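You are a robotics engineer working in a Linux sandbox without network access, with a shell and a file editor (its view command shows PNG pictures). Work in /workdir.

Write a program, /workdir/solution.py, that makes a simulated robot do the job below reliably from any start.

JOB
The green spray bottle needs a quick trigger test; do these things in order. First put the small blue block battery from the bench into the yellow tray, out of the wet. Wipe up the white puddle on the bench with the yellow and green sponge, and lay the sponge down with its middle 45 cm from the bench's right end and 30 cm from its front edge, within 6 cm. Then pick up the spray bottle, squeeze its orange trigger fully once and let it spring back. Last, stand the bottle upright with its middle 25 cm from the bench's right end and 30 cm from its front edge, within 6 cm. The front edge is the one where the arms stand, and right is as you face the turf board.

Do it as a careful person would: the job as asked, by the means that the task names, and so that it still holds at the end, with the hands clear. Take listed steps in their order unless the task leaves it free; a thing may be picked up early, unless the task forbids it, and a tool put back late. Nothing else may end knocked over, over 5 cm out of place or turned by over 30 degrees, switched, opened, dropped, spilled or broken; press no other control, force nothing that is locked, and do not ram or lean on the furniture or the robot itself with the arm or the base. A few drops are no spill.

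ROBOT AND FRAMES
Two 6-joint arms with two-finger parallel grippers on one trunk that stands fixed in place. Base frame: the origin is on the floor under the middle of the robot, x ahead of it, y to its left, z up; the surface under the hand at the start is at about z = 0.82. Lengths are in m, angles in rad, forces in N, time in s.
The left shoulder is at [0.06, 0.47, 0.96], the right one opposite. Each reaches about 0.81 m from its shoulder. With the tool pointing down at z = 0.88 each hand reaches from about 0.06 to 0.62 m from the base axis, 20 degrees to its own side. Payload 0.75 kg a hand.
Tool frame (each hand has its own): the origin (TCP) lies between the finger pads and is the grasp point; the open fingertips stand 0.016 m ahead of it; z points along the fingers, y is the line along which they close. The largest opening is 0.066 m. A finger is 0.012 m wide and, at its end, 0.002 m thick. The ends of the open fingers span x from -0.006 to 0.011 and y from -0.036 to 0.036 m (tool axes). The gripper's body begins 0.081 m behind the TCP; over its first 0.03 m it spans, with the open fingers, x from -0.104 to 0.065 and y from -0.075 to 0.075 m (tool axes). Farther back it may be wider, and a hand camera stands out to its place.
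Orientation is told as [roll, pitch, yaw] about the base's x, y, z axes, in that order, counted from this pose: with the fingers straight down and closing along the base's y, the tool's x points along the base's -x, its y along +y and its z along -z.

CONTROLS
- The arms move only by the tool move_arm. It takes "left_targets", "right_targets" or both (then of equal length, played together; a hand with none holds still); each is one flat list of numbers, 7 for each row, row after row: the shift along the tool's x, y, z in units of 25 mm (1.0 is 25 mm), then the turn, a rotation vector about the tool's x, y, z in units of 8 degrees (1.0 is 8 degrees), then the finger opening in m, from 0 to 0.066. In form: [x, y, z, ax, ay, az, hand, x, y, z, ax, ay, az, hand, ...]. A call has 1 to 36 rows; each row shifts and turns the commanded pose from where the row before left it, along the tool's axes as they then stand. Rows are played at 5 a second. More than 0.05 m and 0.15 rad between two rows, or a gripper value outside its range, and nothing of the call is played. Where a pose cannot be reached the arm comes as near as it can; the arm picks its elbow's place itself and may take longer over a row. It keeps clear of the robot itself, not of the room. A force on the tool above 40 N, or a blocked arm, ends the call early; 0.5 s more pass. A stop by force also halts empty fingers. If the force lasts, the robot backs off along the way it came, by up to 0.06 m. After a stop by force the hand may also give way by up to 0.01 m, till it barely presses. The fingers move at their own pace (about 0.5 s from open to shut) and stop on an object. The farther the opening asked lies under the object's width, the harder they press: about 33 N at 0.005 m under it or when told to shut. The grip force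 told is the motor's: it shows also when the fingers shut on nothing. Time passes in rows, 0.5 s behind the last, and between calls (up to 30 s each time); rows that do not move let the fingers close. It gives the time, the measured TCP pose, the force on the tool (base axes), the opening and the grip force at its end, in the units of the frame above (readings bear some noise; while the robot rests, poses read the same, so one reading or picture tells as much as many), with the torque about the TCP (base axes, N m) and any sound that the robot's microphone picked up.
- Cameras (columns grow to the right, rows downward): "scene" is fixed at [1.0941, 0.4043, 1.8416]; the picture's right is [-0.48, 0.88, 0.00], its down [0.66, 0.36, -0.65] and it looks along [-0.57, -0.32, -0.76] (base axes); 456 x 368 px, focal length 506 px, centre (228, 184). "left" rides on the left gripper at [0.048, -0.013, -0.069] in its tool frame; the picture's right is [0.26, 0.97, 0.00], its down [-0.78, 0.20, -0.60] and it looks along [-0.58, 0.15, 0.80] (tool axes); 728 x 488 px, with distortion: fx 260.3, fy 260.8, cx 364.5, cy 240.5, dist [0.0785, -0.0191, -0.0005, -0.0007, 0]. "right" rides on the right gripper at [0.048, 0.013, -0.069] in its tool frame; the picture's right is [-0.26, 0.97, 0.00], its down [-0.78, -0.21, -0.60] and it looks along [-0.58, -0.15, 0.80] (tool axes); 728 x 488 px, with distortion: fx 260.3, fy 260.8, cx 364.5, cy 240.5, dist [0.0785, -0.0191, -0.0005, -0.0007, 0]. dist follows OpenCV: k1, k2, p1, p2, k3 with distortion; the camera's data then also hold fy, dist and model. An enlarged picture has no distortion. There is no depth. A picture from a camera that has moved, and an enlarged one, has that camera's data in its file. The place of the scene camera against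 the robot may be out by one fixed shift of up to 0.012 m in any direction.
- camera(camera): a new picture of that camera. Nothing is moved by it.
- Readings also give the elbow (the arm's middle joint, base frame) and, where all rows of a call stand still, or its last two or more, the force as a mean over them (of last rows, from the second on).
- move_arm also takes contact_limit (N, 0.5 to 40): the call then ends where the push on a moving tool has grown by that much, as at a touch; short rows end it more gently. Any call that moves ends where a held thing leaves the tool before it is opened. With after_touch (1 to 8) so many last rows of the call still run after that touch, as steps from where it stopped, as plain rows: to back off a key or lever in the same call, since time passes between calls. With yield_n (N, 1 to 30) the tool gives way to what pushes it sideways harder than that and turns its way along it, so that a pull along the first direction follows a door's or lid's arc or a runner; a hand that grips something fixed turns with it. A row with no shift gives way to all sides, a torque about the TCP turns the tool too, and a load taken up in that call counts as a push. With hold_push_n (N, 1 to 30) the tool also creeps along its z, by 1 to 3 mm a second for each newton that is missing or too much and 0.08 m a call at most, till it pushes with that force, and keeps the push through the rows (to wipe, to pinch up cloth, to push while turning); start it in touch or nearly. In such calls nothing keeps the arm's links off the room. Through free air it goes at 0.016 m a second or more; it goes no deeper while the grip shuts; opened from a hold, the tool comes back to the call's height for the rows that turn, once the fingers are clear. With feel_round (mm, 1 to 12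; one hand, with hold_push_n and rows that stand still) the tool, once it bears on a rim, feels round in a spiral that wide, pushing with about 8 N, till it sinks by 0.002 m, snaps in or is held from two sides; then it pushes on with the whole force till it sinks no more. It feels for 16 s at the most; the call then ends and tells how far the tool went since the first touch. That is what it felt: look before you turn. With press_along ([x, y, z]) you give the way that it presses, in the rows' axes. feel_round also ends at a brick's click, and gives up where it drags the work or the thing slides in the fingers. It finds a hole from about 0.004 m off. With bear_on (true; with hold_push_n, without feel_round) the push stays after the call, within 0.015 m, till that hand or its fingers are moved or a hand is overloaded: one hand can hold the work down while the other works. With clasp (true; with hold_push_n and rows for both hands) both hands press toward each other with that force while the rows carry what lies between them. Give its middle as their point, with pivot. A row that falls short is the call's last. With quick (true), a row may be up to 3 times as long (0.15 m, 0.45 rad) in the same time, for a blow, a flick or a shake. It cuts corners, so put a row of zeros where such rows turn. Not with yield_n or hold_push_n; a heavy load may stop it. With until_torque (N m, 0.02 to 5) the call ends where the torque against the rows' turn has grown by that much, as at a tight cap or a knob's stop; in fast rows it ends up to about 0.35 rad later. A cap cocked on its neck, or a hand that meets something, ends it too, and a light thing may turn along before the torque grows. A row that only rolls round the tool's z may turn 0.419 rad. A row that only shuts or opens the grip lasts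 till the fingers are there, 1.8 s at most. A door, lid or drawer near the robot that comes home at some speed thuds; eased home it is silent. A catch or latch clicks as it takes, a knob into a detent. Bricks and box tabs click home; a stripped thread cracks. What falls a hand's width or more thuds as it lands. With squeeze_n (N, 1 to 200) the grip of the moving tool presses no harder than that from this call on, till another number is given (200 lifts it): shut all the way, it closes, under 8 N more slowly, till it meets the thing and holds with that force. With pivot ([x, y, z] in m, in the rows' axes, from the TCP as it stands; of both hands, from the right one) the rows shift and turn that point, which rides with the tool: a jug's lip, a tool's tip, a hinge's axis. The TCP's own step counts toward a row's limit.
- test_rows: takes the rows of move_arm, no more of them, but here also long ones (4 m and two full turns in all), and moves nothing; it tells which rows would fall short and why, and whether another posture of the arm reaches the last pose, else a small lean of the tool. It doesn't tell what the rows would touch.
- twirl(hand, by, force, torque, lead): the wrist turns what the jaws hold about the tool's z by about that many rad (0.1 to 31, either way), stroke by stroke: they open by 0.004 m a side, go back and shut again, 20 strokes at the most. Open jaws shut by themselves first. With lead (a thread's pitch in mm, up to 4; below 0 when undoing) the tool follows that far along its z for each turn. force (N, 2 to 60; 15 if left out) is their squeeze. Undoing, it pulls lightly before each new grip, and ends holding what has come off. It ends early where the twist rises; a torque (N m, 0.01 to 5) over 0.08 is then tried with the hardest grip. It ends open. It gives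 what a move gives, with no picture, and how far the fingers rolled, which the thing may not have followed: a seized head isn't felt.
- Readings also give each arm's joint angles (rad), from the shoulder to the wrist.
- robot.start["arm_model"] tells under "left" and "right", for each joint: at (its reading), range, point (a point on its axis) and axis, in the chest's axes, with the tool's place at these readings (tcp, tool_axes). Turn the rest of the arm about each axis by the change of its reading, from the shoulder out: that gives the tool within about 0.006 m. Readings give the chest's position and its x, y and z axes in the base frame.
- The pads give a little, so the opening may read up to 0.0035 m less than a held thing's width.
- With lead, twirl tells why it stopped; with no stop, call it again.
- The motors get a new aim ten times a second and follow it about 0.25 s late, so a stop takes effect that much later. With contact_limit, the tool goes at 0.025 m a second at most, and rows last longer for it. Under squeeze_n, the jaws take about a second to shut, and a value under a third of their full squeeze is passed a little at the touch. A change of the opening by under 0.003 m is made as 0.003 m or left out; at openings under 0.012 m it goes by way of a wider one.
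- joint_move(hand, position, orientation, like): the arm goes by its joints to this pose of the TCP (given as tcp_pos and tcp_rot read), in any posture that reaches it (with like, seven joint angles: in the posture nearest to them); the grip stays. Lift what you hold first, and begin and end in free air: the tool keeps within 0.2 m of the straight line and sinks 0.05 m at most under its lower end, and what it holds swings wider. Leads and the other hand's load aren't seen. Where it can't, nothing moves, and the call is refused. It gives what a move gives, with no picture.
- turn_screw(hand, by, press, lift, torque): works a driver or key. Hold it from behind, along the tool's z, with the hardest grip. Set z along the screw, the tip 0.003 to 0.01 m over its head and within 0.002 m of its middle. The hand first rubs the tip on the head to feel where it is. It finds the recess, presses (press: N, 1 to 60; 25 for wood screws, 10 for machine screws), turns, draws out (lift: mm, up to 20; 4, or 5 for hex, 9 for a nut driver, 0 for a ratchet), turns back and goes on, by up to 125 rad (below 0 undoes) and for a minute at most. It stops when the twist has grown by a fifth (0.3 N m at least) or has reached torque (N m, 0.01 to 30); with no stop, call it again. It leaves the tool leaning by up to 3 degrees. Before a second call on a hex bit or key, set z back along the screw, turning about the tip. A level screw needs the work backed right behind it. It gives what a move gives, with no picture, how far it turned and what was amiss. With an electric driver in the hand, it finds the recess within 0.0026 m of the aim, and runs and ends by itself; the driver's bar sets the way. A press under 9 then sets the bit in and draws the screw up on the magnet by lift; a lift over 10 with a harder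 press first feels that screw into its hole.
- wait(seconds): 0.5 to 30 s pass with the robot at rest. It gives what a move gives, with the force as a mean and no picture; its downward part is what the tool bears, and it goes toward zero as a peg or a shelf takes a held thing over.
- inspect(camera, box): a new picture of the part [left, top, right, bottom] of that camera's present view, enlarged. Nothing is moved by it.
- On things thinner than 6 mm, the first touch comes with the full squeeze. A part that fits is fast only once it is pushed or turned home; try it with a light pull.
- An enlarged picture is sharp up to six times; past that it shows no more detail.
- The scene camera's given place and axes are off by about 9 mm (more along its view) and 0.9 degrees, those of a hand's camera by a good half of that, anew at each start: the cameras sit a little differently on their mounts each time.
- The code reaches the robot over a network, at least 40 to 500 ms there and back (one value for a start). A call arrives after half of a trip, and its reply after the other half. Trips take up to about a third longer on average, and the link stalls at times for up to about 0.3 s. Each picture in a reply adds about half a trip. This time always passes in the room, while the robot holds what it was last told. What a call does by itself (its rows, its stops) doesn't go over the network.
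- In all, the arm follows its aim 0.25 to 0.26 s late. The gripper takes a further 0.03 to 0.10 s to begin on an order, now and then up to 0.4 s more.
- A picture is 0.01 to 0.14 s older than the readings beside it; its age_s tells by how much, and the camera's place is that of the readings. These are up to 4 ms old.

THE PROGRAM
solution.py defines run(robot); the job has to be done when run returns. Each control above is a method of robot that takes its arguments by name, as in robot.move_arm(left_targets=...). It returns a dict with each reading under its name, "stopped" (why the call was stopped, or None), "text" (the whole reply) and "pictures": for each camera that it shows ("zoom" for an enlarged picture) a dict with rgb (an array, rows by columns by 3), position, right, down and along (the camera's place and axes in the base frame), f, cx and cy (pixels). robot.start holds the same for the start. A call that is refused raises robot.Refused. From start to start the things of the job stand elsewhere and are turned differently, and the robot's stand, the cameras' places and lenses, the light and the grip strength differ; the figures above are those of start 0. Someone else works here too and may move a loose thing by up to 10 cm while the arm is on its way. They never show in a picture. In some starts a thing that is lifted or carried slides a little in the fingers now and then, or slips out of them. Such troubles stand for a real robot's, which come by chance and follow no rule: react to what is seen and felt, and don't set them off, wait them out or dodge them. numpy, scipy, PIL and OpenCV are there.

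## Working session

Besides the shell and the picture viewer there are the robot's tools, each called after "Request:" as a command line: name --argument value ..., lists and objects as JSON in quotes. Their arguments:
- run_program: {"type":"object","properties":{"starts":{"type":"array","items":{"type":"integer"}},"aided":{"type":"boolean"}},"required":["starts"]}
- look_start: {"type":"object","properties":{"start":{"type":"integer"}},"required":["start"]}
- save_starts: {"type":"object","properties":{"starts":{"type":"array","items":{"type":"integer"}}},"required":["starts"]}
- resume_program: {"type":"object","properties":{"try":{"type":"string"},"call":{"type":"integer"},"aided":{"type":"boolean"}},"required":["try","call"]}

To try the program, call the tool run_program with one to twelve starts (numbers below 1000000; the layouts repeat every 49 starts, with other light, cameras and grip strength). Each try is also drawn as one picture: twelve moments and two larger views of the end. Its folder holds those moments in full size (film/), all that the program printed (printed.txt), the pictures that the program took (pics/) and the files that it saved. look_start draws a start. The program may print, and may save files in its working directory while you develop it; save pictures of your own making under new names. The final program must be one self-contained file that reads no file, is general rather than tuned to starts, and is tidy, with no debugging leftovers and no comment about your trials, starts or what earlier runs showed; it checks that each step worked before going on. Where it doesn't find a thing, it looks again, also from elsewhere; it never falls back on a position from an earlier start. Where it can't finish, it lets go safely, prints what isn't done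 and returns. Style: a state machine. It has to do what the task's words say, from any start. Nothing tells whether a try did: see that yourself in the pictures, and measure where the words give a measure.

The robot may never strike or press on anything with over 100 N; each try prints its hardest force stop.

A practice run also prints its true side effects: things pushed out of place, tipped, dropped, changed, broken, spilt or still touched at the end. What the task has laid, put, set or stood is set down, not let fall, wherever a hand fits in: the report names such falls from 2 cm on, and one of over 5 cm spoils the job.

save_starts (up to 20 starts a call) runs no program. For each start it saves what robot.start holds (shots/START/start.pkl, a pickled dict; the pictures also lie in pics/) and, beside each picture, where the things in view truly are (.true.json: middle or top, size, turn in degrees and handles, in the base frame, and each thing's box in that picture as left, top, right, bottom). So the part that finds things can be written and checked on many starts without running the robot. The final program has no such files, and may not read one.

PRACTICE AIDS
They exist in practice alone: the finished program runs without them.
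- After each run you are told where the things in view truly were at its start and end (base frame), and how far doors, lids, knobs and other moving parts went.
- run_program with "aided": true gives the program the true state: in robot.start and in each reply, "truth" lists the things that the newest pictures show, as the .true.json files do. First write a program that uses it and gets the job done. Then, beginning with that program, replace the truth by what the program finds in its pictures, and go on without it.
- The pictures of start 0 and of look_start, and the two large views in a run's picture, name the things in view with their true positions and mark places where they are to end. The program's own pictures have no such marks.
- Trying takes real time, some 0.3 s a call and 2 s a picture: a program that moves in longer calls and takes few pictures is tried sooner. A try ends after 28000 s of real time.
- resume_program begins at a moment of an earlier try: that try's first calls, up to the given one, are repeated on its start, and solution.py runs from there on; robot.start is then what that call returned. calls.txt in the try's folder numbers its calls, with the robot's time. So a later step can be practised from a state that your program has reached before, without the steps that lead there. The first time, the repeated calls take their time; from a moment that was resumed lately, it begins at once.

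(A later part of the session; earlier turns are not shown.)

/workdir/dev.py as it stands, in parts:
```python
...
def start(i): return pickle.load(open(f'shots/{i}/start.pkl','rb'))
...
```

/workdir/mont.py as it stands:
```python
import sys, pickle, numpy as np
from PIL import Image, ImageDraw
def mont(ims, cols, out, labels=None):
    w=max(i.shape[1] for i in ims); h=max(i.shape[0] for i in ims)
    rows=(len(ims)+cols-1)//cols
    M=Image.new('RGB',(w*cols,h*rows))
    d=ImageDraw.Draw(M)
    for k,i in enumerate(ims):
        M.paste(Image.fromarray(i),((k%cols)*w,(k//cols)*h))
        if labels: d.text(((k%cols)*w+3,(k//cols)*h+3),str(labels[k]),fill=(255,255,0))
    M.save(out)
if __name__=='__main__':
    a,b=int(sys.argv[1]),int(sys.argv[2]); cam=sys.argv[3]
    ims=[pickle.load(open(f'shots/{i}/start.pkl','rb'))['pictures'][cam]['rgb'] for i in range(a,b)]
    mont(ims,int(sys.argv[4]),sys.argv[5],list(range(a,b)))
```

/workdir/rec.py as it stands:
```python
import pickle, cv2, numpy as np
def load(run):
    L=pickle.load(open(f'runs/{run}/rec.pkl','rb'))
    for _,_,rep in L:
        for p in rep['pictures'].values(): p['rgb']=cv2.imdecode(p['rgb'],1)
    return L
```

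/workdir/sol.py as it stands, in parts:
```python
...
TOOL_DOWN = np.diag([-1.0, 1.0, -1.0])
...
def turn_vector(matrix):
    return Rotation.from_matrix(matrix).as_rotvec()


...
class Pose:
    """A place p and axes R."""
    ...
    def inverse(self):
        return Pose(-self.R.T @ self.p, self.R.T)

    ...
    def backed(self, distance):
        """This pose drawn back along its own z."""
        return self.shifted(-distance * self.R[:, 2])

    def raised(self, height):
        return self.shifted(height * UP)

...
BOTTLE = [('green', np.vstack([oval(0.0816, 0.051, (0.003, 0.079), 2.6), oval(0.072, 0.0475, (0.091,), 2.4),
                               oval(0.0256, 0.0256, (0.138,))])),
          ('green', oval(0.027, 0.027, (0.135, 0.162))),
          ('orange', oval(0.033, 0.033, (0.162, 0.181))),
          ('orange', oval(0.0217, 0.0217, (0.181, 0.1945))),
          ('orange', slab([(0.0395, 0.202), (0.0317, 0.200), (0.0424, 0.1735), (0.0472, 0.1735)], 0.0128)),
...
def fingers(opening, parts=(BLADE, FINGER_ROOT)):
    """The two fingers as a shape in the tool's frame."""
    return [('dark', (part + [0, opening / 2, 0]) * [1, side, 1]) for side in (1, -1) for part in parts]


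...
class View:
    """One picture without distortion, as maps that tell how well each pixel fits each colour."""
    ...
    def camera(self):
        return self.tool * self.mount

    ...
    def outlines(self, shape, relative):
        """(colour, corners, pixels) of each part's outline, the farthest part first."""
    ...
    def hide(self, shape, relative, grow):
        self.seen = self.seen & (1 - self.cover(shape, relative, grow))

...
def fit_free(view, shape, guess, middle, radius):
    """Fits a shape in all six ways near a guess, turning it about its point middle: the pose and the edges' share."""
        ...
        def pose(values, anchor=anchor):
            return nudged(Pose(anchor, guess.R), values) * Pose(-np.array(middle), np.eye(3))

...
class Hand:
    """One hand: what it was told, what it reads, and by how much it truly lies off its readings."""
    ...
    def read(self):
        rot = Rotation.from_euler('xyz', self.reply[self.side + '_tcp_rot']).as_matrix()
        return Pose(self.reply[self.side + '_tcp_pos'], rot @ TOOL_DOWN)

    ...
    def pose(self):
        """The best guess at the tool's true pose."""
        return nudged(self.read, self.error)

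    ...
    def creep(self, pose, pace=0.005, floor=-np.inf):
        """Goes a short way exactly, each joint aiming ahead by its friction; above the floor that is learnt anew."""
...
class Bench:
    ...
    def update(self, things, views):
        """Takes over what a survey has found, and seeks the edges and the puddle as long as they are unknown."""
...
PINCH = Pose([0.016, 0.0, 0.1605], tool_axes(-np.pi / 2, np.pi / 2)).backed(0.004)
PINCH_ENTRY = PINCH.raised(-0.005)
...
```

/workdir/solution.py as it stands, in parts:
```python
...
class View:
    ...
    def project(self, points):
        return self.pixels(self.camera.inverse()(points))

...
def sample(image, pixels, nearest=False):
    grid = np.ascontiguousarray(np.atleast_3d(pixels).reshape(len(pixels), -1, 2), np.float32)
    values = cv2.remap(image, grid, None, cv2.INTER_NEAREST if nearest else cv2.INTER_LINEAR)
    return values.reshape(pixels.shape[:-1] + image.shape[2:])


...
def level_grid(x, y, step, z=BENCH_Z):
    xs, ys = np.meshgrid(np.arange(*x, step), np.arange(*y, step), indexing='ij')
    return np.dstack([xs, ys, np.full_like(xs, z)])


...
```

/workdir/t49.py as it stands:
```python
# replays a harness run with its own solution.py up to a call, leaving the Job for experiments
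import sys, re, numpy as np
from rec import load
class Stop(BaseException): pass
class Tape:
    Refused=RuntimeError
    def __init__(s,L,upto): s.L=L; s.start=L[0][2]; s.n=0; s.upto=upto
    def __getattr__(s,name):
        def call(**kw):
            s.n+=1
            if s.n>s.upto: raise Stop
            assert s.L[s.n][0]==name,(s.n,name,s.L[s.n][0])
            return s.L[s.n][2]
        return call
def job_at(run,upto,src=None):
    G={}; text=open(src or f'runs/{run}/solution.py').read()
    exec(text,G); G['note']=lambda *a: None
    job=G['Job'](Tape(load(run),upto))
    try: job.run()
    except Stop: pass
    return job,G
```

```bash
cd /workdir && sed -n 1,126p src/30_vision.py; sed -n 144,286p src/30_vision.py; sed -n 391,405p src/30_vision.py; sed -n 463,490p src/30_vision.py; cat runs/046_start311/pics/344_left.json
```

```text
# ---------------------------------------------------------------- pictures

WOOD_RGB = np.array([205.0, 178.0, 140.0], np.float32)


def ramp(value, zero, one):
    return np.clip((value - zero) / (one - zero), 0.0, 1.0)


class View:
    """One picture without distortion, as maps that tell how well each pixel fits each colour."""

    def __init__(self, picture, wood=None):
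        rgb = np.ascontiguousarray(picture['rgb'])
        self.height, self.width = rgb.shape[:2]
        self.focal = np.array([picture['f'], picture.get('fy', picture['f'])], float)
        self.centre = np.array([picture['cx'], picture['cy']], float) - 0.5
        self.seen = np.ones(rgb.shape[:2], np.uint8)
        if picture.get('dist') is not None:
            K = np.array([[self.focal[0], 0, self.centre[0]], [0, self.focal[1], self.centre[1]], [0, 0, 1]])
            maps = cv2.initUndistortRectifyMap(K, np.array(picture['dist'], float), None, K,
                                               (self.width, self.height), cv2.CV_32FC1)
            rgb = cv2.remap(rgb, *maps, cv2.INTER_LINEAR, borderMode=cv2.BORDER_REPLICATE)
            self.seen = cv2.remap(self.seen, *maps, cv2.INTER_NEAREST)
        axes = np.column_stack([picture['right'], picture['down'], picture['along']])
        self.tool = Pose(picture['position'], Rotation.from_matrix(axes).as_matrix())
        self.mount = WORLD
        self.rgb = cv2.GaussianBlur(rgb.astype(np.float32), (0, 0), 0.7)
        self.wood = self._wood_colour(wood)
        self.colour = self._colour_maps()

    @property
    def camera(self):
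        return self.tool * self.mount

    def _wood_colour(self, known):
        """The bench's colour in this picture, which sets the white balance."""
        colours = self.rgb[::4, ::4] + 1
        if known is None:
            pixels = np.dstack(np.meshgrid(np.arange(0, self.width, 4), np.arange(0, self.height, 4)))
            x, y = self.on_level(pixels, BENCH_Z)[..., :2].transpose(2, 0, 1)
            tint = np.log(colours / WOOD_RGB)
            like = (x > 0.3) & (x < 0.6) & (y > -0.28) & (y < 0.6) & (np.ptp(tint, axis=2) < 0.3)
        else:
            tint = np.log(colours / known)
            like = np.ptp(tint, axis=2) < 0.1
        like &= np.abs(tint[..., 1]) < 0.6
        if like.mean() < 0.02:
            return WOOD_RGB if known is None else known
        return np.median(colours[like], axis=0)

    def _colour_maps(self):
        balanced = self.rgb * (WOOD_RGB / self.wood)
        r, g, b = cv2.split(balanced + 8)
        red, blue, light = np.log(r / g), np.log(b / g), balanced.max(axis=2) / WOOD_RGB[0]
        glare = ramp(self.rgb.min(axis=2), 235, 250)
        lit = ramp(light, 0.08, 0.16)
        warm = ramp(blue, -0.36, -0.56) * ramp(red, -0.15, 0.0) * lit
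        grey = np.maximum(ramp(blue, -0.17, -0.08) * ramp(red, -0.22, -0.1), glare)
        green = ramp(red, -0.03, -0.3) * ramp(blue, -0.03, -0.15) * lit
        bluish = ramp(blue, 0.06, 0.2) * ramp(red, -0.05, -0.2) * lit
        white, dark = grey * ramp(light, 0.35, 0.6), ramp(light, 0.55, 0.25)
        printed = np.maximum(ramp(blue, -0.17, -0.06), glare)
        case = np.maximum(printed, dark * (1 - warm) * (1 - green))
        return {'green': green,
                'yellow': warm,
                'orange': warm * ramp(red + 0.1 * blue, 0.0, 0.12),
                'white': white,
                'blue': bluish,
                'case': case,
                'label': 0.6 * case + 0.4 * np.maximum(bluish, white),
                'print': printed,
                'dark': dark,
                'wood': (1 - ramp(np.abs(blue + 0.24), 0.07, 0.13)) * (1 - ramp(np.abs(red - 0.14), 0.06, 0.12))
                * ramp(light, 0.3, 0.45)}

    def pixels(self, points):
        """Where points given in the camera's frame show."""
        return points[..., :2] / np.maximum(points[..., 2:], 0.004) * self.focal + self.centre

    def project(self, points):
        return self.pixels(self.camera.inverse()(points))

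    def on_level(self, pixels, z):
        """The points at height z that show at these pixels."""
        flat = (np.asarray(pixels, float) - self.centre) / self.focal
        rays = np.concatenate([flat, np.ones_like(flat[..., :1])], axis=-1) @ self.camera.R.T
        return self.camera.p + rays * ((z - self.camera.p[2]) / np.minimum(rays[..., 2:], -0.02))

    def outlines(self, shape, relative):
        """(colour, corners, pixels) of each part's outline, the farthest part first."""
        found = []
        for colour, corners in shape:
            points = relative(corners)
            if points[:, 2].max() > 0.01:
                pixels = np.clip(self.pixels(points), -8000, 8000)
                hull = cv2.convexHull(pixels.astype(np.float32), returnPoints=False)[:, 0]
                found.append((-np.linalg.norm(points.mean(axis=0)), colour, corners[hull], pixels[hull]))
        return [part[1:] for part in sorted(found, key=lambda part: part[0])]

    def cover(self, shape, relative, grow=0):
        """Mask of the pixels that a shape covers."""
        mask = np.zeros((self.height, self.width), np.uint8)
        for _, _, pixels in self.outlines(shape, relative):
            fill(mask, pixels, 1)
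        return cv2.dilate(mask, np.ones((2 * grow + 1,) * 2, np.uint8)) if grow else mask

    def hide(self, shape, relative, grow):
        self.seen = self.seen & (1 - self.cover(shape, relative, grow))

    def discount(self, wet):
        """The puddle is as white as the battery's label: there, only what blue and dark span counts as battery."""
        puddle, near = (self.cover([('white', (wet[::5, None] + box((-r, r), (-r, r), (0.0,))).reshape(-1, 3))],
                                   self.camera.inverse()) for r in (0.04, 0.08))
        blue = (self.colour['blue'] > 0.4) & (self.seen * near > 0)
        ink = (self.colour['print'] * self.colour['dark'] > 0.4) & (self.seen * near > 0) | blue
        keep = 1 - puddle
        for patch in patches(cv2.dilate(ink.astype(np.uint8), np.ones((5, 5), np.uint8)), 40):
            if (patch & blue).sum() > 10:
                fill(keep, cv2.convexHull(cv2.findNonZero((patch & ink).astype(np.uint8))), 1)
        for colour in ('print', 'case', 'label'):
            self.colour[colour] = self.colour[colour] * keep


def outline_points(view, shape, relative):
    """Points along the edges at which a shape's colour ends: (colour, points, pixels, outward normals)."""
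    parts = view.outlines(shape, relative)
    number = {colour: k + 1 for k, colour in enumerate(dict.fromkeys(colour for colour, _ in shape))}
    labels = np.zeros((view.height, view.width), np.uint8)
    for colour, _, pixels in parts:
        fill(labels, pixels, number[colour])
    for colour, corners, pixels in parts:
        sides = np.roll(pixels, -1, axis=0) - pixels
        lengths = np.linalg.norm(sides, axis=1) + 1e-9
        ends = np.cumsum(lengths)
        along = np.arange(1.0, ends[-1], max(3.0, ends[-1] / 400))
        if not len(along):
            continue
        side = np.searchsorted(ends, along)
        share = 1 - (ends[side] - along) / lengths[side]
        points = corners[side] + share[:, None] * (np.roll(corners, -1, axis=0) - corners)[side]
        normals = sides[side][:, ::-1] * [1, -1] / lengths[side, None]
        at = view.pixels(relative(points))
        keep = ((sample(labels, at - 1.5 * normals, True) == number[colour])
                & (sample(labels, at + 2.5 * normals, True) != number[colour])
                & (sample(view.seen, at + 3 * normals, True) > 0) & (sample(view.seen, at - 3 * normals, True) > 0))
        if keep.any():
            yield colour, points[keep], at[keep], normals[keep]


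def match_edges(view, shape, relative, reach):
    """Seeks each outline point's edge in the picture within reach pixels: points, normals, targets, found."""
    steps = np.arange(-reach - 3, reach + 4)
    matches = []
    for colour, points, at, normals in outline_points(view, shape, relative):
        line = at[:, None] + steps[None, :, None] * normals[:, None]
        profile, seen = sample(view.colour[colour], line), sample(view.seen, line, True)
        n = len(steps) - 6
        drop = sum(profile[:, k:k + n] - profile[:, 6 - k:6 - k + n] for k in range(3)) / 3
        drop = drop * seen[:, :n] * seen[:, 6:]
        best = np.argmax(drop * (1 - 0.3 * np.abs(steps[3:-3]) / reach), axis=1)
        rough = at + steps[3:-3][best, None] * normals
        across = sample(view.rgb, rough[:, None] + np.arange(-3, 4)[None, :, None] * normals[:, None])
        contrast = (across[:, 0] - across[:, -1])[:, None]
        falls = np.maximum(-(np.diff(across, axis=1) * contrast).sum(axis=2), 0) ** 2 + 1e-9
        offset = falls @ np.arange(-2.5, 3) / falls.sum(axis=1)
        matches.append((points, normals, rough + offset[:, None] * normals, drop[np.arange(len(best)), best] > 0.3))
    if not matches:
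        return np.zeros((0, 3)), np.zeros((0, 2)), np.zeros((0, 2)), np.zeros(0, bool)
    return tuple(np.concatenate(column) for column in zip(*matches))


def misses(view, relative, points, normals, targets):
    return ((view.pixels(relative(points)) - targets) * normals).sum(axis=1)


def improve(matches, values, spread, widths):
    """One robust least-squares step for numbers that are expected within spread of zero.

    Each match is (view, edges, which, place): place() makes the shape's pose in that camera's frame
    from the numbers with the indices in which.
    """
    all_slopes, all_misses = [], []
    for view, edges, which, place in matches:
        own = values[which]
        tried = np.array([misses(view, place(own + nudge), *edges)
                          for nudge in np.vstack([0 * own, 1e-5 * np.eye(len(own))])])
        all_slopes.append(np.zeros((tried.shape[1], len(values))))
        all_slopes[-1][:, which] = (tried[1:] - tried[0]).T / 1e-5
        all_misses.append(tried[0])
    slopes, miss = np.vstack(all_slopes), np.concatenate(all_misses)
    step = np.zeros(len(values))
    for width in widths:
        weights = 0.3 / (1 + ((miss + slopes @ step) / max(width, 1.0)) ** 2) ** 2 / max(1.0, widths[-1]) ** 2
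        normal = slopes.T @ (slopes * weights[:, None]) + np.diag(spread ** -2)
        step = -np.linalg.solve(normal, slopes.T @ (weights * miss) + values / spread ** 2)
    return values + step


Fit = namedtuple('Fit', 'values share edges')


def fit_edges(view, shape, place, spread, reaches=(20, 14, 10, 6, 4, 4)):
    """Fits the numbers of place() so that a shape's outline lies on the picture's edges.

    Gives the numbers, the share of the visible outline that then lies on edges, and those edges.
    """
    values = np.zeros(len(spread))
    for reach in reaches:
        *edges, found = match_edges(view, shape, place(values), reach)
        values = improve([(view, [column[found] for column in edges], np.arange(len(values)), place)],
                         values, np.array(spread), reach * np.array([0.6, 0.4, 0.25, 0.25]))
    *edges, found = match_edges(view, shape, place(values), 4)
    good = found & (np.abs(misses(view, place(values), *edges)) < 2.5)
    return Fit(values, float(good.sum() / max(len(good), 1)), [column[good] for column in edges])


def overlap(view, shape, relative):
    """How well the picture has a shape's colours where the shape would show, and how much of it is in view.

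    Of a shape that is very near, a sixth of the picture counts as all.
    """
    parts = view.outlines(shape, relative)
    labels = np.zeros((view.height, view.width), np.uint8)
    for k, (_, _, pixels) in enumerate(parts):
        fill(labels, pixels, k + 1)
    shown = labels * view.seen
    if shown.sum() == 0:
        return 0.0, 0.0
    area = max(np.count_nonzero(labels), max(cv2.contourArea(pixels.astype(np.float32)) for _, _, pixels in parts))
    agree = sum(view.colour[colour][shown == k + 1].sum() for k, (colour, _, _) in enumerate(parts))
    count = np.count_nonzero(shown)
    return float(agree / count), min(1.0, count / min(area, labels.size / 6))


def slide(view, shape, poses, anchor, radius):
    """Slides each pose's outline over the picture, by up to radius at the anchor point.

    Gives (score, pose, the pixel to which the anchor went) for each, the best first.
    """
    relative = view.camera.inverse()
    depth = relative(anchor)[2]
    placed = [view.outlines(shape, relative * pose) for pose in poses]
    if depth < 0.03 or not all(placed):
        return []
    middle = view.project(anchor)
    pixels = np.vstack([part[2] for parts in placed for part in parts])
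    low, high = np.maximum(pixels.min(axis=0), middle - 400), np.minimum(pixels.max(axis=0), middle + 400)
    scale = min(1.0, 80 / (high - low).max())
    margin = int(min(radius / depth, 1.0) * view.focal[0] * scale) + 1
    size = np.ceil((high - low) * scale).astype(int) + 1
    crop = np.array([[scale, 0, margin - low[0] * scale], [0, scale, margin - low[1] * scale]])
    votes = {colour: cv2.warpAffine((2 * view.colour[colour] - 1) * view.seen * (3 if colour == 'orange' else 1),
                                    crop, tuple(size + 2 * margin))
             for colour in dict(shape)}
    found = []
    for pose, parts in zip(poses, placed):
        labels = np.zeros(size[::-1], np.uint8)
        for colour, _, outline in parts:
            fill(labels, (outline - low) * scale, list(votes).index(colour) + 1)
        score = sum(cv2.matchTemplate(vote, (labels == k + 1).astype(np.float32), cv2.TM_CCORR)
                    for k, vote in enumerate(votes.values()))
        _, best, _, at = cv2.minMaxLoc(score)
        if best > 0:
            found.append((best, pose, middle + (np.array(at) - margin) / scale))
    return sorted(found, key=lambda item: -item[0])

def fit_free(view, shape, guess, middle, radius):
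    """Fits a shape in all six ways near a guess, turning it about its point middle: the pose and the edges' share."""
    anchors, fits = [guess(middle)], []
    depth = view.camera.inverse()(anchors[0])[2]
    for _, _, pixel in slide(view, shape, [guess], anchors[0], radius):
        anchors.append(view.camera(np.append((pixel - view.centre) / view.focal, 1) * depth))
    for anchor in anchors:
        def pose(values, anchor=anchor):
            return nudged(Pose(anchor, guess.R), values) * Pose(-np.array(middle), np.eye(3))

        fit = fit_edges(view, shape, lambda values: view.camera.inverse() * pose(values), [0.008] * 3 + [0.06] * 3)
        fits.append((pose(fit.values), fit.share))
    return max(fits, key=lambda fit: fit[1])


def colour_at(views, colour, points, things):
    """How well points have a colour, as the views show that see them past the things, and how well they are seen."""
    total, weight = np.zeros(points.shape[:-1]), np.zeros(points.shape[:-1])
    for view in views:
        clear = view.seen
        for name, pose in things.items():
            clear = clear & (1 - view.cover(KINDS[name].shape, view.camera.inverse() * pose, 5))
        local = view.camera.inverse()(points)
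        pixels = np.clip(view.pixels(local), -1e4, 1e4)
        steepness = (view.camera.p[2] - points[..., 2]) / np.linalg.norm(local, axis=-1)
        sharpness = sample(clear, pixels, True) * (local[..., 2] > 0.03) * np.clip(steepness, 0, 1) ** 3
        total += sharpness * sample(view.colour[colour], pixels)
        weight += sharpness
    return total / (weight + 1e-9), weight


def level_grid(x, y, step, z=BENCH_Z):
    xs, ys = np.meshgrid(np.arange(*x, step), np.arange(*y, step), indexing='ij')
    return np.dstack([xs, ys, np.full_like(xs, z)])


def wood_begins(wood, weight, places):
    """The place along the first axis at which the bench's wood begins, or None."""
    seen = weight > 0.1
    profile = ((2 * wood - 1) * seen).sum(axis=1) / (seen.sum(axis=1) + 5)
    steps = np.correlate(profile, np.repeat([-1.0, 1.0], 8) / 16, 'valid')
    best = int(np.argmax(steps))
    return float(places[best + 7:best + 9].mean()) if steps[best] > 0.55 else None
{"position": [0.3759, -0.0477, 0.9894], "right": [0.9491, 0.0718, -0.3067], "down": [0.1835, 0.6653, 0.7237], "along": [0.2561, -0.7431, 0.6182], "f": 260.3, "cx": 364.5, "cy": 240.5, "fy": 260.8, "dist": [0.0785, -0.0191, -0.0005, -0.0007, 0], "model": "radial", "age_s": 0.06}
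```

```bash
cd /workdir && cat > t58.py <<'EOF'
# the pinch of 046_start311, refitted from the saved pictures
import glob,json,cv2,numpy as np
N={}; exec(''.join(open(f).read() for f in sorted(glob.glob('src/*.py'))),N); N['note']=lambda *a:None
globals().update({k:v for k,v in N.items() if k[:2]!='__'})
np.set_printoptions(suppress=True,precision=1,linewidth=200)
from t49 import job_at
from mont import mont
job,G=job_at('049_start311',20)
L=job.left; mount=Pose(L.mount.p,L.mount.R); wood=L.wood
def pic(f):
    d=json.load(open(f+'.json')); d['rgb']=cv2.imread(f+'.png')[...,::-1]; return d
given=None
first=View(pic('runs/046_start311/pics/000_left')); 
from rec import load
st=load('049_start311')[0][2]
read0=Pose(st['left_tcp_pos'],Rotation.from_euler('xyz',st['left_tcp_rot']).as_matrix()@TOOL_DOWN)
given=read0.inverse()*first.camera
bottle=None; ims=[]
for f,back in [('046_start311/pics/337_left',.14),('046_start311/pics/340_left',.08),('046_start311/pics/342_left',.048),('046_start311/pics/344_left',.028),('048_start311/pics/353_left',0)]:
    v=View(pic('runs/'+f),wood); tool=v.camera*given.inverse(); v.tool,v.mount=tool,mount; v.hide(fingers(.066),mount.inverse(),3)
    guess=bottle or tool*PINCH_ENTRY.backed(back).inverse()
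    seen,share=fit_free(v,BOTTLE,guess,(0,0,.17),.05 if bottle is None else .015)
    d=(seen*PINCH).inverse()*tool
    print(f[-8:],'tool',1000*tool.p,'share',round(share,2),'bottle neck',1000*seen([0,0,.17]),'turn',np.degrees(turn_vector(seen.R)),'| off pinch',1000*d.p,np.degrees(turn_vector(d.R)))
    bottle=seen
    im=np.clip(v.rgb,0,255).astype(np.uint8).copy()
    for _,_,px in v.outlines(BOTTLE,v.camera.inverse()*seen): cv2.polylines(im,[px.astype(np.int32)],True,(255,0,255),1)
    ims.append(im)
mont(ims[1:],2,'v/z.png',['']*4)
EOF
python3 t58.py
```

```text
337_left tool [ 353.5   -6.  1002.8] share 0.15 bottle neck [ 404.8 -112.9 1056.5] turn [-0.1  9.1 -0.4] | off pinch [  51.4  -58.9 -102.6] [-0.8 -1.3  3.8]
340_left tool [ 400.6  -60.4 1021.8] share 0.79 bottle neck [ 388.8 -145.5 1060.9] turn [-4.   1.9  5.4] | off pinch [ 23.1   5.1 -82.1] [ 1.8  1.3 -1.4]
342_left tool [ 398.2  -93.7 1031.5] share 0.69 bottle neck [ 385.9 -145.  1059.6] turn [-4.   2.3  5.5] | off pinch [ 14.4   2.3 -47.7] [0.2 0.7 0.2]
344_left tool [ 397.1 -112.6 1039.6] share 0.7 bottle neck [ 383.6 -144.8 1058.6] turn [-4.   2.4  4.9] | off pinch [  6.6   0.9 -28.1] [-0.5  0.2 -0.4]
353_left tool [ 403.6 -137.4 1046.9] share 0.54 bottle neck [ 393.1 -155.6 1058.5] turn [-7.6 -5.7 -2.4] | off pinch [  0.4  -7.4 -15.9] [-7.9  4.1 -7.8]
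```

View /workdir/v/z.png

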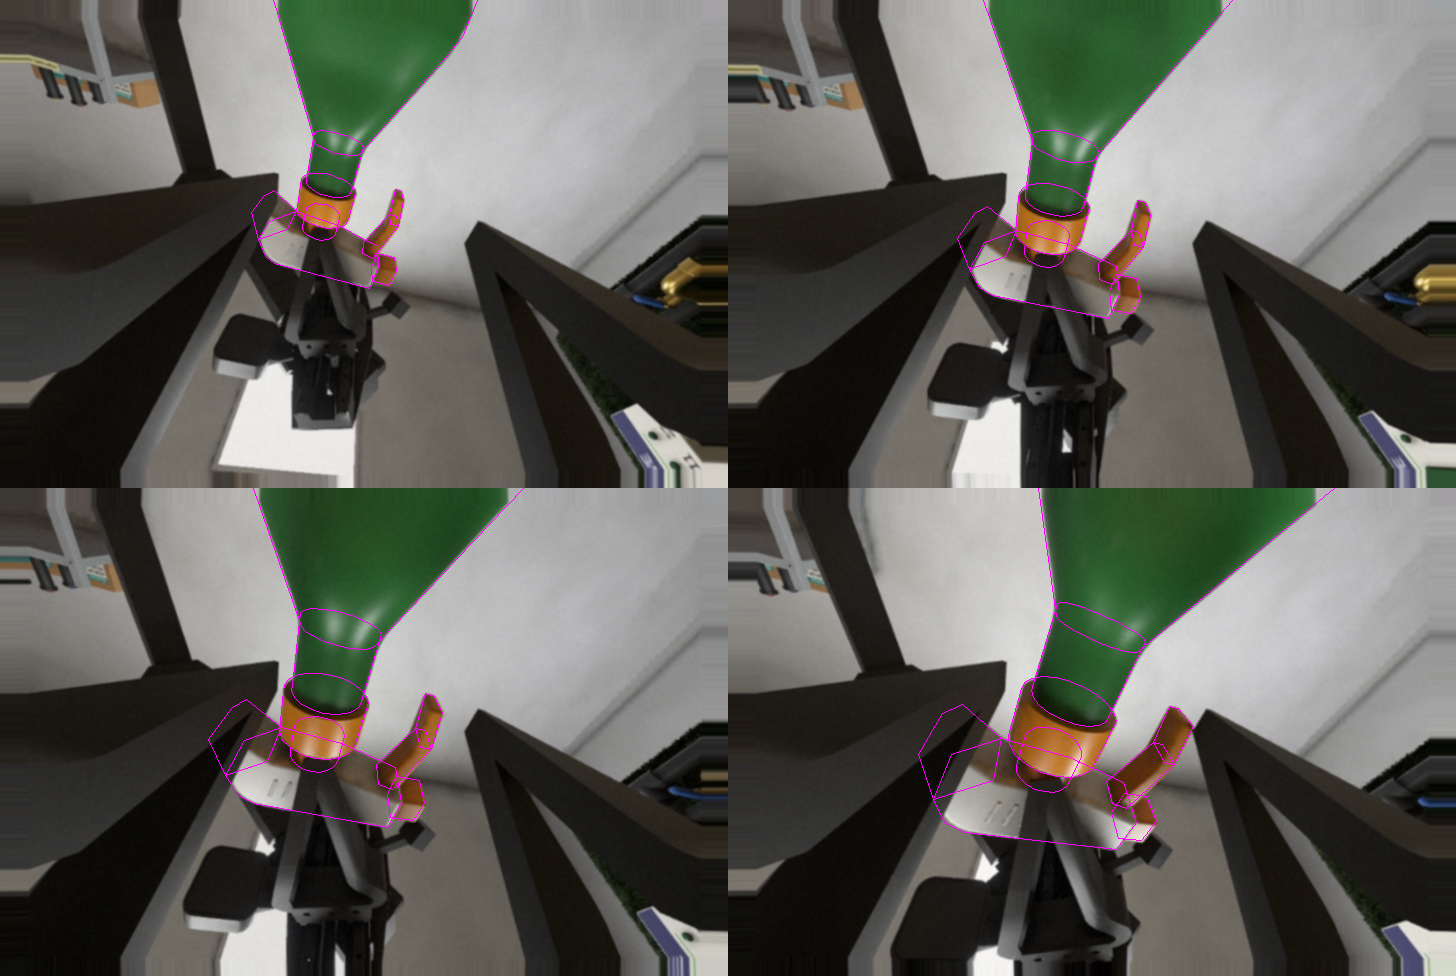

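```bash
cd /workdir && cat src/*.py > sol.py && cat sol.py harness.py > solution.py && cat >> solution.py <<'EOF'
def run(robot):
    s = robot.start
    print('right', s['right_tcp_pos'], s['right_tcp_rot'], s['right_joint angles'], 'left', s['left_tcp_pos'], s['left_tcp_rot'], s['left_joint angles'])
    robot.start['pictures'] = {k: robot.camera(camera=k)['pictures'][k] for k in ('left', 'right')}
    L, R = Hand(robot, 'left'), Hand(robot, 'right'); L.twin, R.twin = R, L
    p0 = L.pose; r0 = R.pose
    for d in (0.008, 0.014, 0.02, 0.026, 0.03):
        L.creep(p0.backed(-d).raised(0.002), 0.004)
        print(d, 'L', (1000 * (p0.inverse() * L.pose).p).round(1), L.reply['left_ft_force'], 'R', (1000 * (R.pose.p - r0.p)).round(1), np.degrees(turn_vector(R.pose.R @ r0.R.T)).round(1), L.reply['right_ft_force'], [l for l in L.reply['text'].split('\n') if not l.startswith(('left_','right_','time','chest')) and 'joints allow' not in l])
    for k in ('left', 'right', 'scene'): robot.camera(camera=k)
    robot.inspect(camera='scene', box=[150, 0, 290, 150])
EOF
```

```text
(no output)
```

Request:
resume_program --try "046_start311" --call 300

```text
start 311: the program ran to its end; ended at 514 s after 11 calls; force stops 0; side effects: spray is still touched; picture: runs/050_start311/film.png
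truly, at the start (base frame, m): block battery middle [0.516, -0.091, 0.828], turned -19.0 degrees; samples tray middle [0.514, 0.284, 0.84], turned -57.0 degrees; sponge middle [0.408, 0.098, 0.836]; bench top top [0.615, 0.32, 0.82], turned -90.0 degrees; small spray bottle trigger middle [0.405, -0.281, 1.0], turned to -0.0 degrees (shut 0.0, open 20.0); small spray bottle middle [0.436, -0.284, 0.932], turned -6.0 degrees; barbed tee middle [0.51, 0.248, 0.831], turned -57.0 degrees; barbed elbow middle [0.474, 0.304, 0.831], turned -58.0 degrees; filter head middle [0.7, -0.18, 0.917], turned -90.0 degrees; sprinkler cap with the brown nozzle middle [0.705, -0.085, 0.946], turned -90.0 degrees; barbed end stop middle [0.56, 0.267, 0.831], turned -67.0 degrees; filter bowl middle [0.7, -0.18, 0.861], turned -90.0 degrees; pipe offcut middle [0.38, 0.4, 0.828], turned -90.0 degrees; barbed joiner middle [0.525, 0.326, 0.831], turned -49.0 degrees; sprinkler riser with the brown nozzle middle [0.705, -0.085, 0.9], slid to -0.0 (shut 0.0, open 0.08); tall pop-up sprinkler middle [0.705, -0.085, 0.88], turned -90.0 degrees
truly, at the end (base frame, m): block battery middle [0.508, 0.289, 0.831], turned 121.0 degrees; samples tray middle [0.516, 0.284, 0.84], turned -58.0 degrees; sponge middle [0.531, -0.015, 0.836]; bench top top [0.615, 0.32, 0.82], turned -90.0 degrees; small spray bottle trigger middle [0.391, -0.153, 1.056], turned to -0.0 degrees (shut 0.0, open 20.0); small spray bottle middle [0.359, -0.156, 0.989], turned -179.0 degrees; filter head middle [0.7, -0.18, 0.917], turned -90.0 degrees; sprinkler cap with the brown nozzle middle [0.705, -0.085, 0.946], turned -90.0 degrees; sprinkler riser with the brown nozzle middle [0.705, -0.085, 0.9], slid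 to -0.0 (shut 0.0, open 0.08); filter bowl middle [0.7, -0.18, 0.861], turned -90.0 degrees; tall pop-up sprinkler middle [0.705, -0.085, 0.88], turned -90.0 degrees; sprinkler cap with the green nozzle middle [0.71, -0.015, 0.911], turned -90.0 degrees; sprinkler riser with the green nozzle middle [0.71, -0.015, 0.882], slid to -0.0 (shut 0.0, open 0.045); short pop-up sprinkler middle [0.71, -0.015, 0.862], turned -90.0 degrees; catch cup middle [0.695, 0.09, 0.868], turned -90.0 degrees
truly, parts that move: small spray bottle trigger turns from 0 (shut) to 20 (open) degrees: -0 at the start, -0 to -0 on the way, -0 at the end; sprinkler riser with the brown nozzle slides from 0 (shut) to 80 (open) mm: -0 at the start, -0 to -0 on the way, -0 at the end; sprinkler riser with the green nozzle slides from 0 (shut) to 45 (open) mm: -0 at the start, -0 to -0 on the way, -0 at the end
right [0.3513, -0.1461, 1.0749] [0.028, -0.316, -3.103] [0.754, 0.483, 0.0, 0.864, 0.208, 2.046, -2.36] left [0.3963, -0.1122, 1.0407] [-2.457, -1.487, 0.981] [0.88, 0.653, 0.0, 1.382, -0.918, -0.78, 0.845]
0.008 L [-8.1 -3.2  9.4] [-12.6, 18.0, 0.7] R [ 0.   0.1 -0.1] [-0.   0.1  0. ] [-7.7, -6.2, -9.1] []
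0.014 L [-5.7 -1.7 15.9] [-12.6, 17.4, 1.3] R [ 0.5 -0.2 -0.3] [-0.   0.  -0.1] [-5.6, -7.1, -7.2] []
0.02 L [-5.  -3.  20.9] [-13.7, 17.6, 0.3] R [ 0.4 -0.1 -0.4] [-0.   0.  -0.1] [-6.5, -5.8, -7.5] []
0.026 L [-4.7 -2.4 27.5] [-14.4, 18.3, 0.5] R [ 0.9  0.  -0.7] [-0.1 -0.  -0.2] [-6.0, -6.4, -7.2] []
0.03 L [-4.  -0.9 31.8] [-14.7, 19.9, 0.6] R [ 1.1 -0.2 -0.8] [-0.1 -0.  -0.2] [-3.9, -5.2, -7.3] []
```

```bash
cd /workdir && cp old/solution_046.py solution.py && cat > t59.py <<'EOF'
import glob,json,cv2,numpy as np,sys
N={}; exec(''.join(open(f).read() for f in sorted(glob.glob('src/*.py'))),N); N['note']=lambda *a:None
globals().update({k:v for k,v in N.items() if k[:2]!='__'})
from mont import mont
def pic(f):
    d=json.load(open(f+'.json')); d['rgb']=cv2.imread(f+'.png')[...,::-1]; return d
R='runs/046_start311/pics/'
wood=View(pic(R+'000_right')).wood; print(wood)
ims=[];names=[]
for n in ('120_right','167_right','200_right','298_right'):
    v=View(pic(R+n),wood); print(n,v.wood,v.camera.p)
    g=level_grid((0.24,0.62),(-0.25,0.2),0.0012)
    px=v.project(g)
    im=sample(v.rgb,px); w=sample(v.colour['white'],px)
    ims+= [np.clip(im,0,255).astype(np.uint8)[::-1,::-1],np.clip((im-200)*4.6,0,255).astype(np.uint8)[::-1,::-1],(255*np.dstack([w]*3)).astype(np.uint8)[::-1,::-1]]; names+=[n,'stretched','white']
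mont(ims,3,'v/z.png',names)
EOF
python3 t59.py
```

```text
[246.84424 224.43881 184.51321]
120_right [252.9206  230.86612 189.57986] [ 0.2899 -0.1723  1.1308]
167_right [254.01926 233.48895 189.16684] [ 0.2916 -0.1712  1.1346]
200_right [253.57793 232.98825 190.76129] [ 0.3516 -0.2273  1.1317]
298_right [230.59528 207.7045  169.6317 ] [ 0.3541 -0.2268  1.1345]
```

View /workdir/v/z.png

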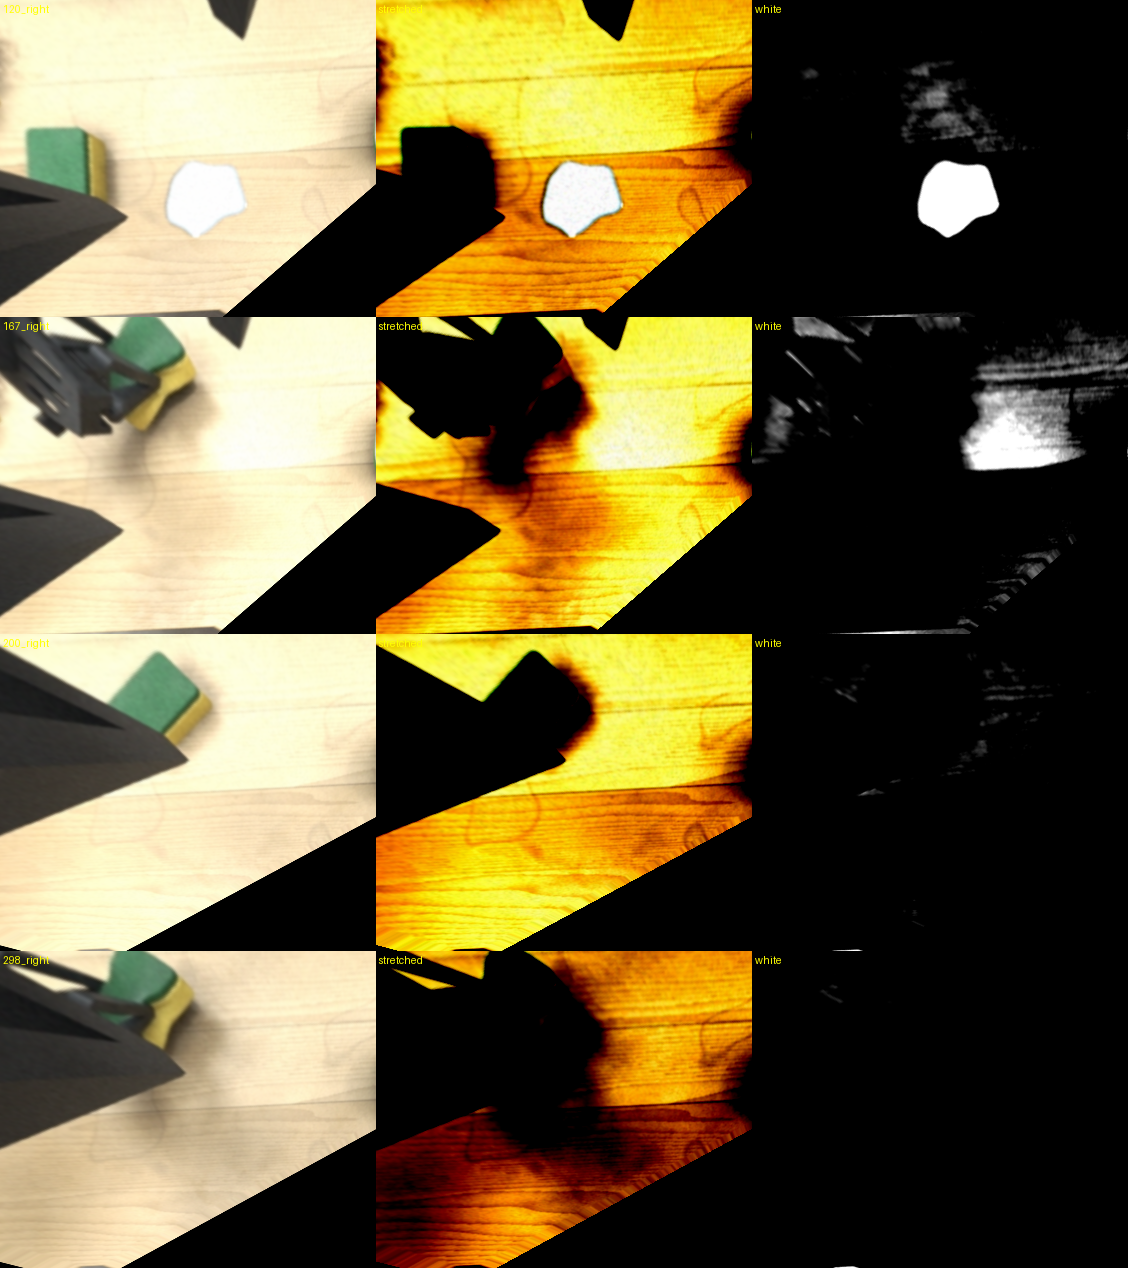

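```bash
cd /workdir && python3 - <<'EOF'
import json,numpy as np,glob,pickle
from scipy.spatial.transform import Rotation as Ro
def cam(f):
    d=json.load(open(f)); return np.array(d['position']),np.column_stack([d['right'],d['down'],d['along']])
a=cam(sorted(glob.glob('runs/050_start311/pics/*right.json'))[0]); b=cam('runs/048_start311/pics/354_right.json')
tcp=lambda c,R0=a[1],p0=a[0]: c[0]+c[1]@R0.T@(np.array([0.3513,-0.1461,1.0749])-p0)
print('311 holder moved',(1000*(tcp(b)-tcp(a))).round(1),np.degrees(Ro.from_matrix(b[1]@a[1].T).as_rotvec()).round(1))
out=[]
for f in sorted(glob.glob('runs/*/rec.pkl')):
    L=pickle.load(open(f,'rb'))
    for i,(n,kw,r) in enumerate(L):
        if n=='move_arm' and 'heard: click' in r['text']:
            j=max(k for k in range(i) if L[k][0]=='camera')
            r0,r1=L[j-1][2],L[i-1][2]
            d=1000*(np.array(r1['right_tcp_pos'])-r0['right_tcp_pos'])
            t=np.degrees((Ro.from_euler('xyz',r1['right_tcp_rot'])*Ro.from_euler('xyz',r0['right_tcp_rot']).inv()).magnitude())
            out.append((round(float(np.linalg.norm(d)),1),round(float(t),1),r['left_grip_width'],f[5:-8]))
out.sort(reverse=True); print(out[:16]); print(len(out),np.percentile([o[0] for o in out],[50,75,90]))
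EOF
```

```text
311 holder moved [  7.5 -10.2  -0.2] [-1.9 -0.3 -3.3]Traceback (most recent call last):
  File "<stdin>", line 15, in <module>
KeyError: 'right_tcp_pos'
```

```bash
cd /workdir && python3 - <<'EOF'
import numpy as np,glob,pickle
from scipy.spatial.transform import Rotation as Ro
out=[]
for f in sorted(glob.glob('runs/0[1-4]*/rec.pkl')):
    L=pickle.load(open(f,'rb'))
    for i,(n,kw,r) in enumerate(L):
        if n=='move_arm' and 'heard: click' in r['text']:
            j=max(k for k in range(i) if L[k][0]=='camera')
            r0,r1=L[j-1][2],L[i-1][2]
            if 'right_tcp_pos' not in r0 or 'right_tcp_pos' not in r1: continue
            d=1000*(np.array(r1['right_tcp_pos'])-r0['right_tcp_pos'])
            t=np.degrees((Ro.from_euler('xyz',r1['right_tcp_rot'])*Ro.from_euler('xyz',r0['right_tcp_rot']).inv()).magnitude())
            out.append((round(float(np.linalg.norm(d)),1),d.round(1).tolist(),round(float(t),1),r['left_grip_width'],f[5:-8]))
out.sort(reverse=True); [print(o) for o in out[:12]]; print(len(out),np.percentile([o[0] for o in out],[50,75,90]))
EOF
```

```text
(2.4, [-0.2, -0.5, 2.3], 0.3, 0.0447, '043_start297')
(2.2, [-0.1, -0.5, 2.1], 0.3, 0.0449, '040_start231')
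(2.1, [0.7, -0.5, 1.9], 0.3, 0.0456, '040_start227')
(2.0, [0.1, -0.3, 2.0], 0.1, 0.0457, '043_start265')
(2.0, [0.1, -0.4, 2.0], 0.2, 0.0451, '025_start138')
(2.0, [0.0, 0.0, 2.0], 0.3, 0.0496, '025_start161')
(2.0, [-0.3, -0.3, 2.0], 0.3, 0.0455, '025_start162')
(1.9, [0.1, -0.3, 1.9], 0.3, 0.0456, '025_start156')
(1.9, [0.0, -0.1, 1.9], 0.1, 0.0418, '016_start0')
(1.8, [0.2, 0.4, 1.7], 0.5, 0.0436, '016_start3')
(1.8, [-0.1, -0.5, 1.7], 0.1, 0.0456, '043_start285')
(1.8, [-0.2, 0.0, 1.8], 0.2, 0.0441, '024_start132')
96 [0.8   1.425 1.8  ]
```

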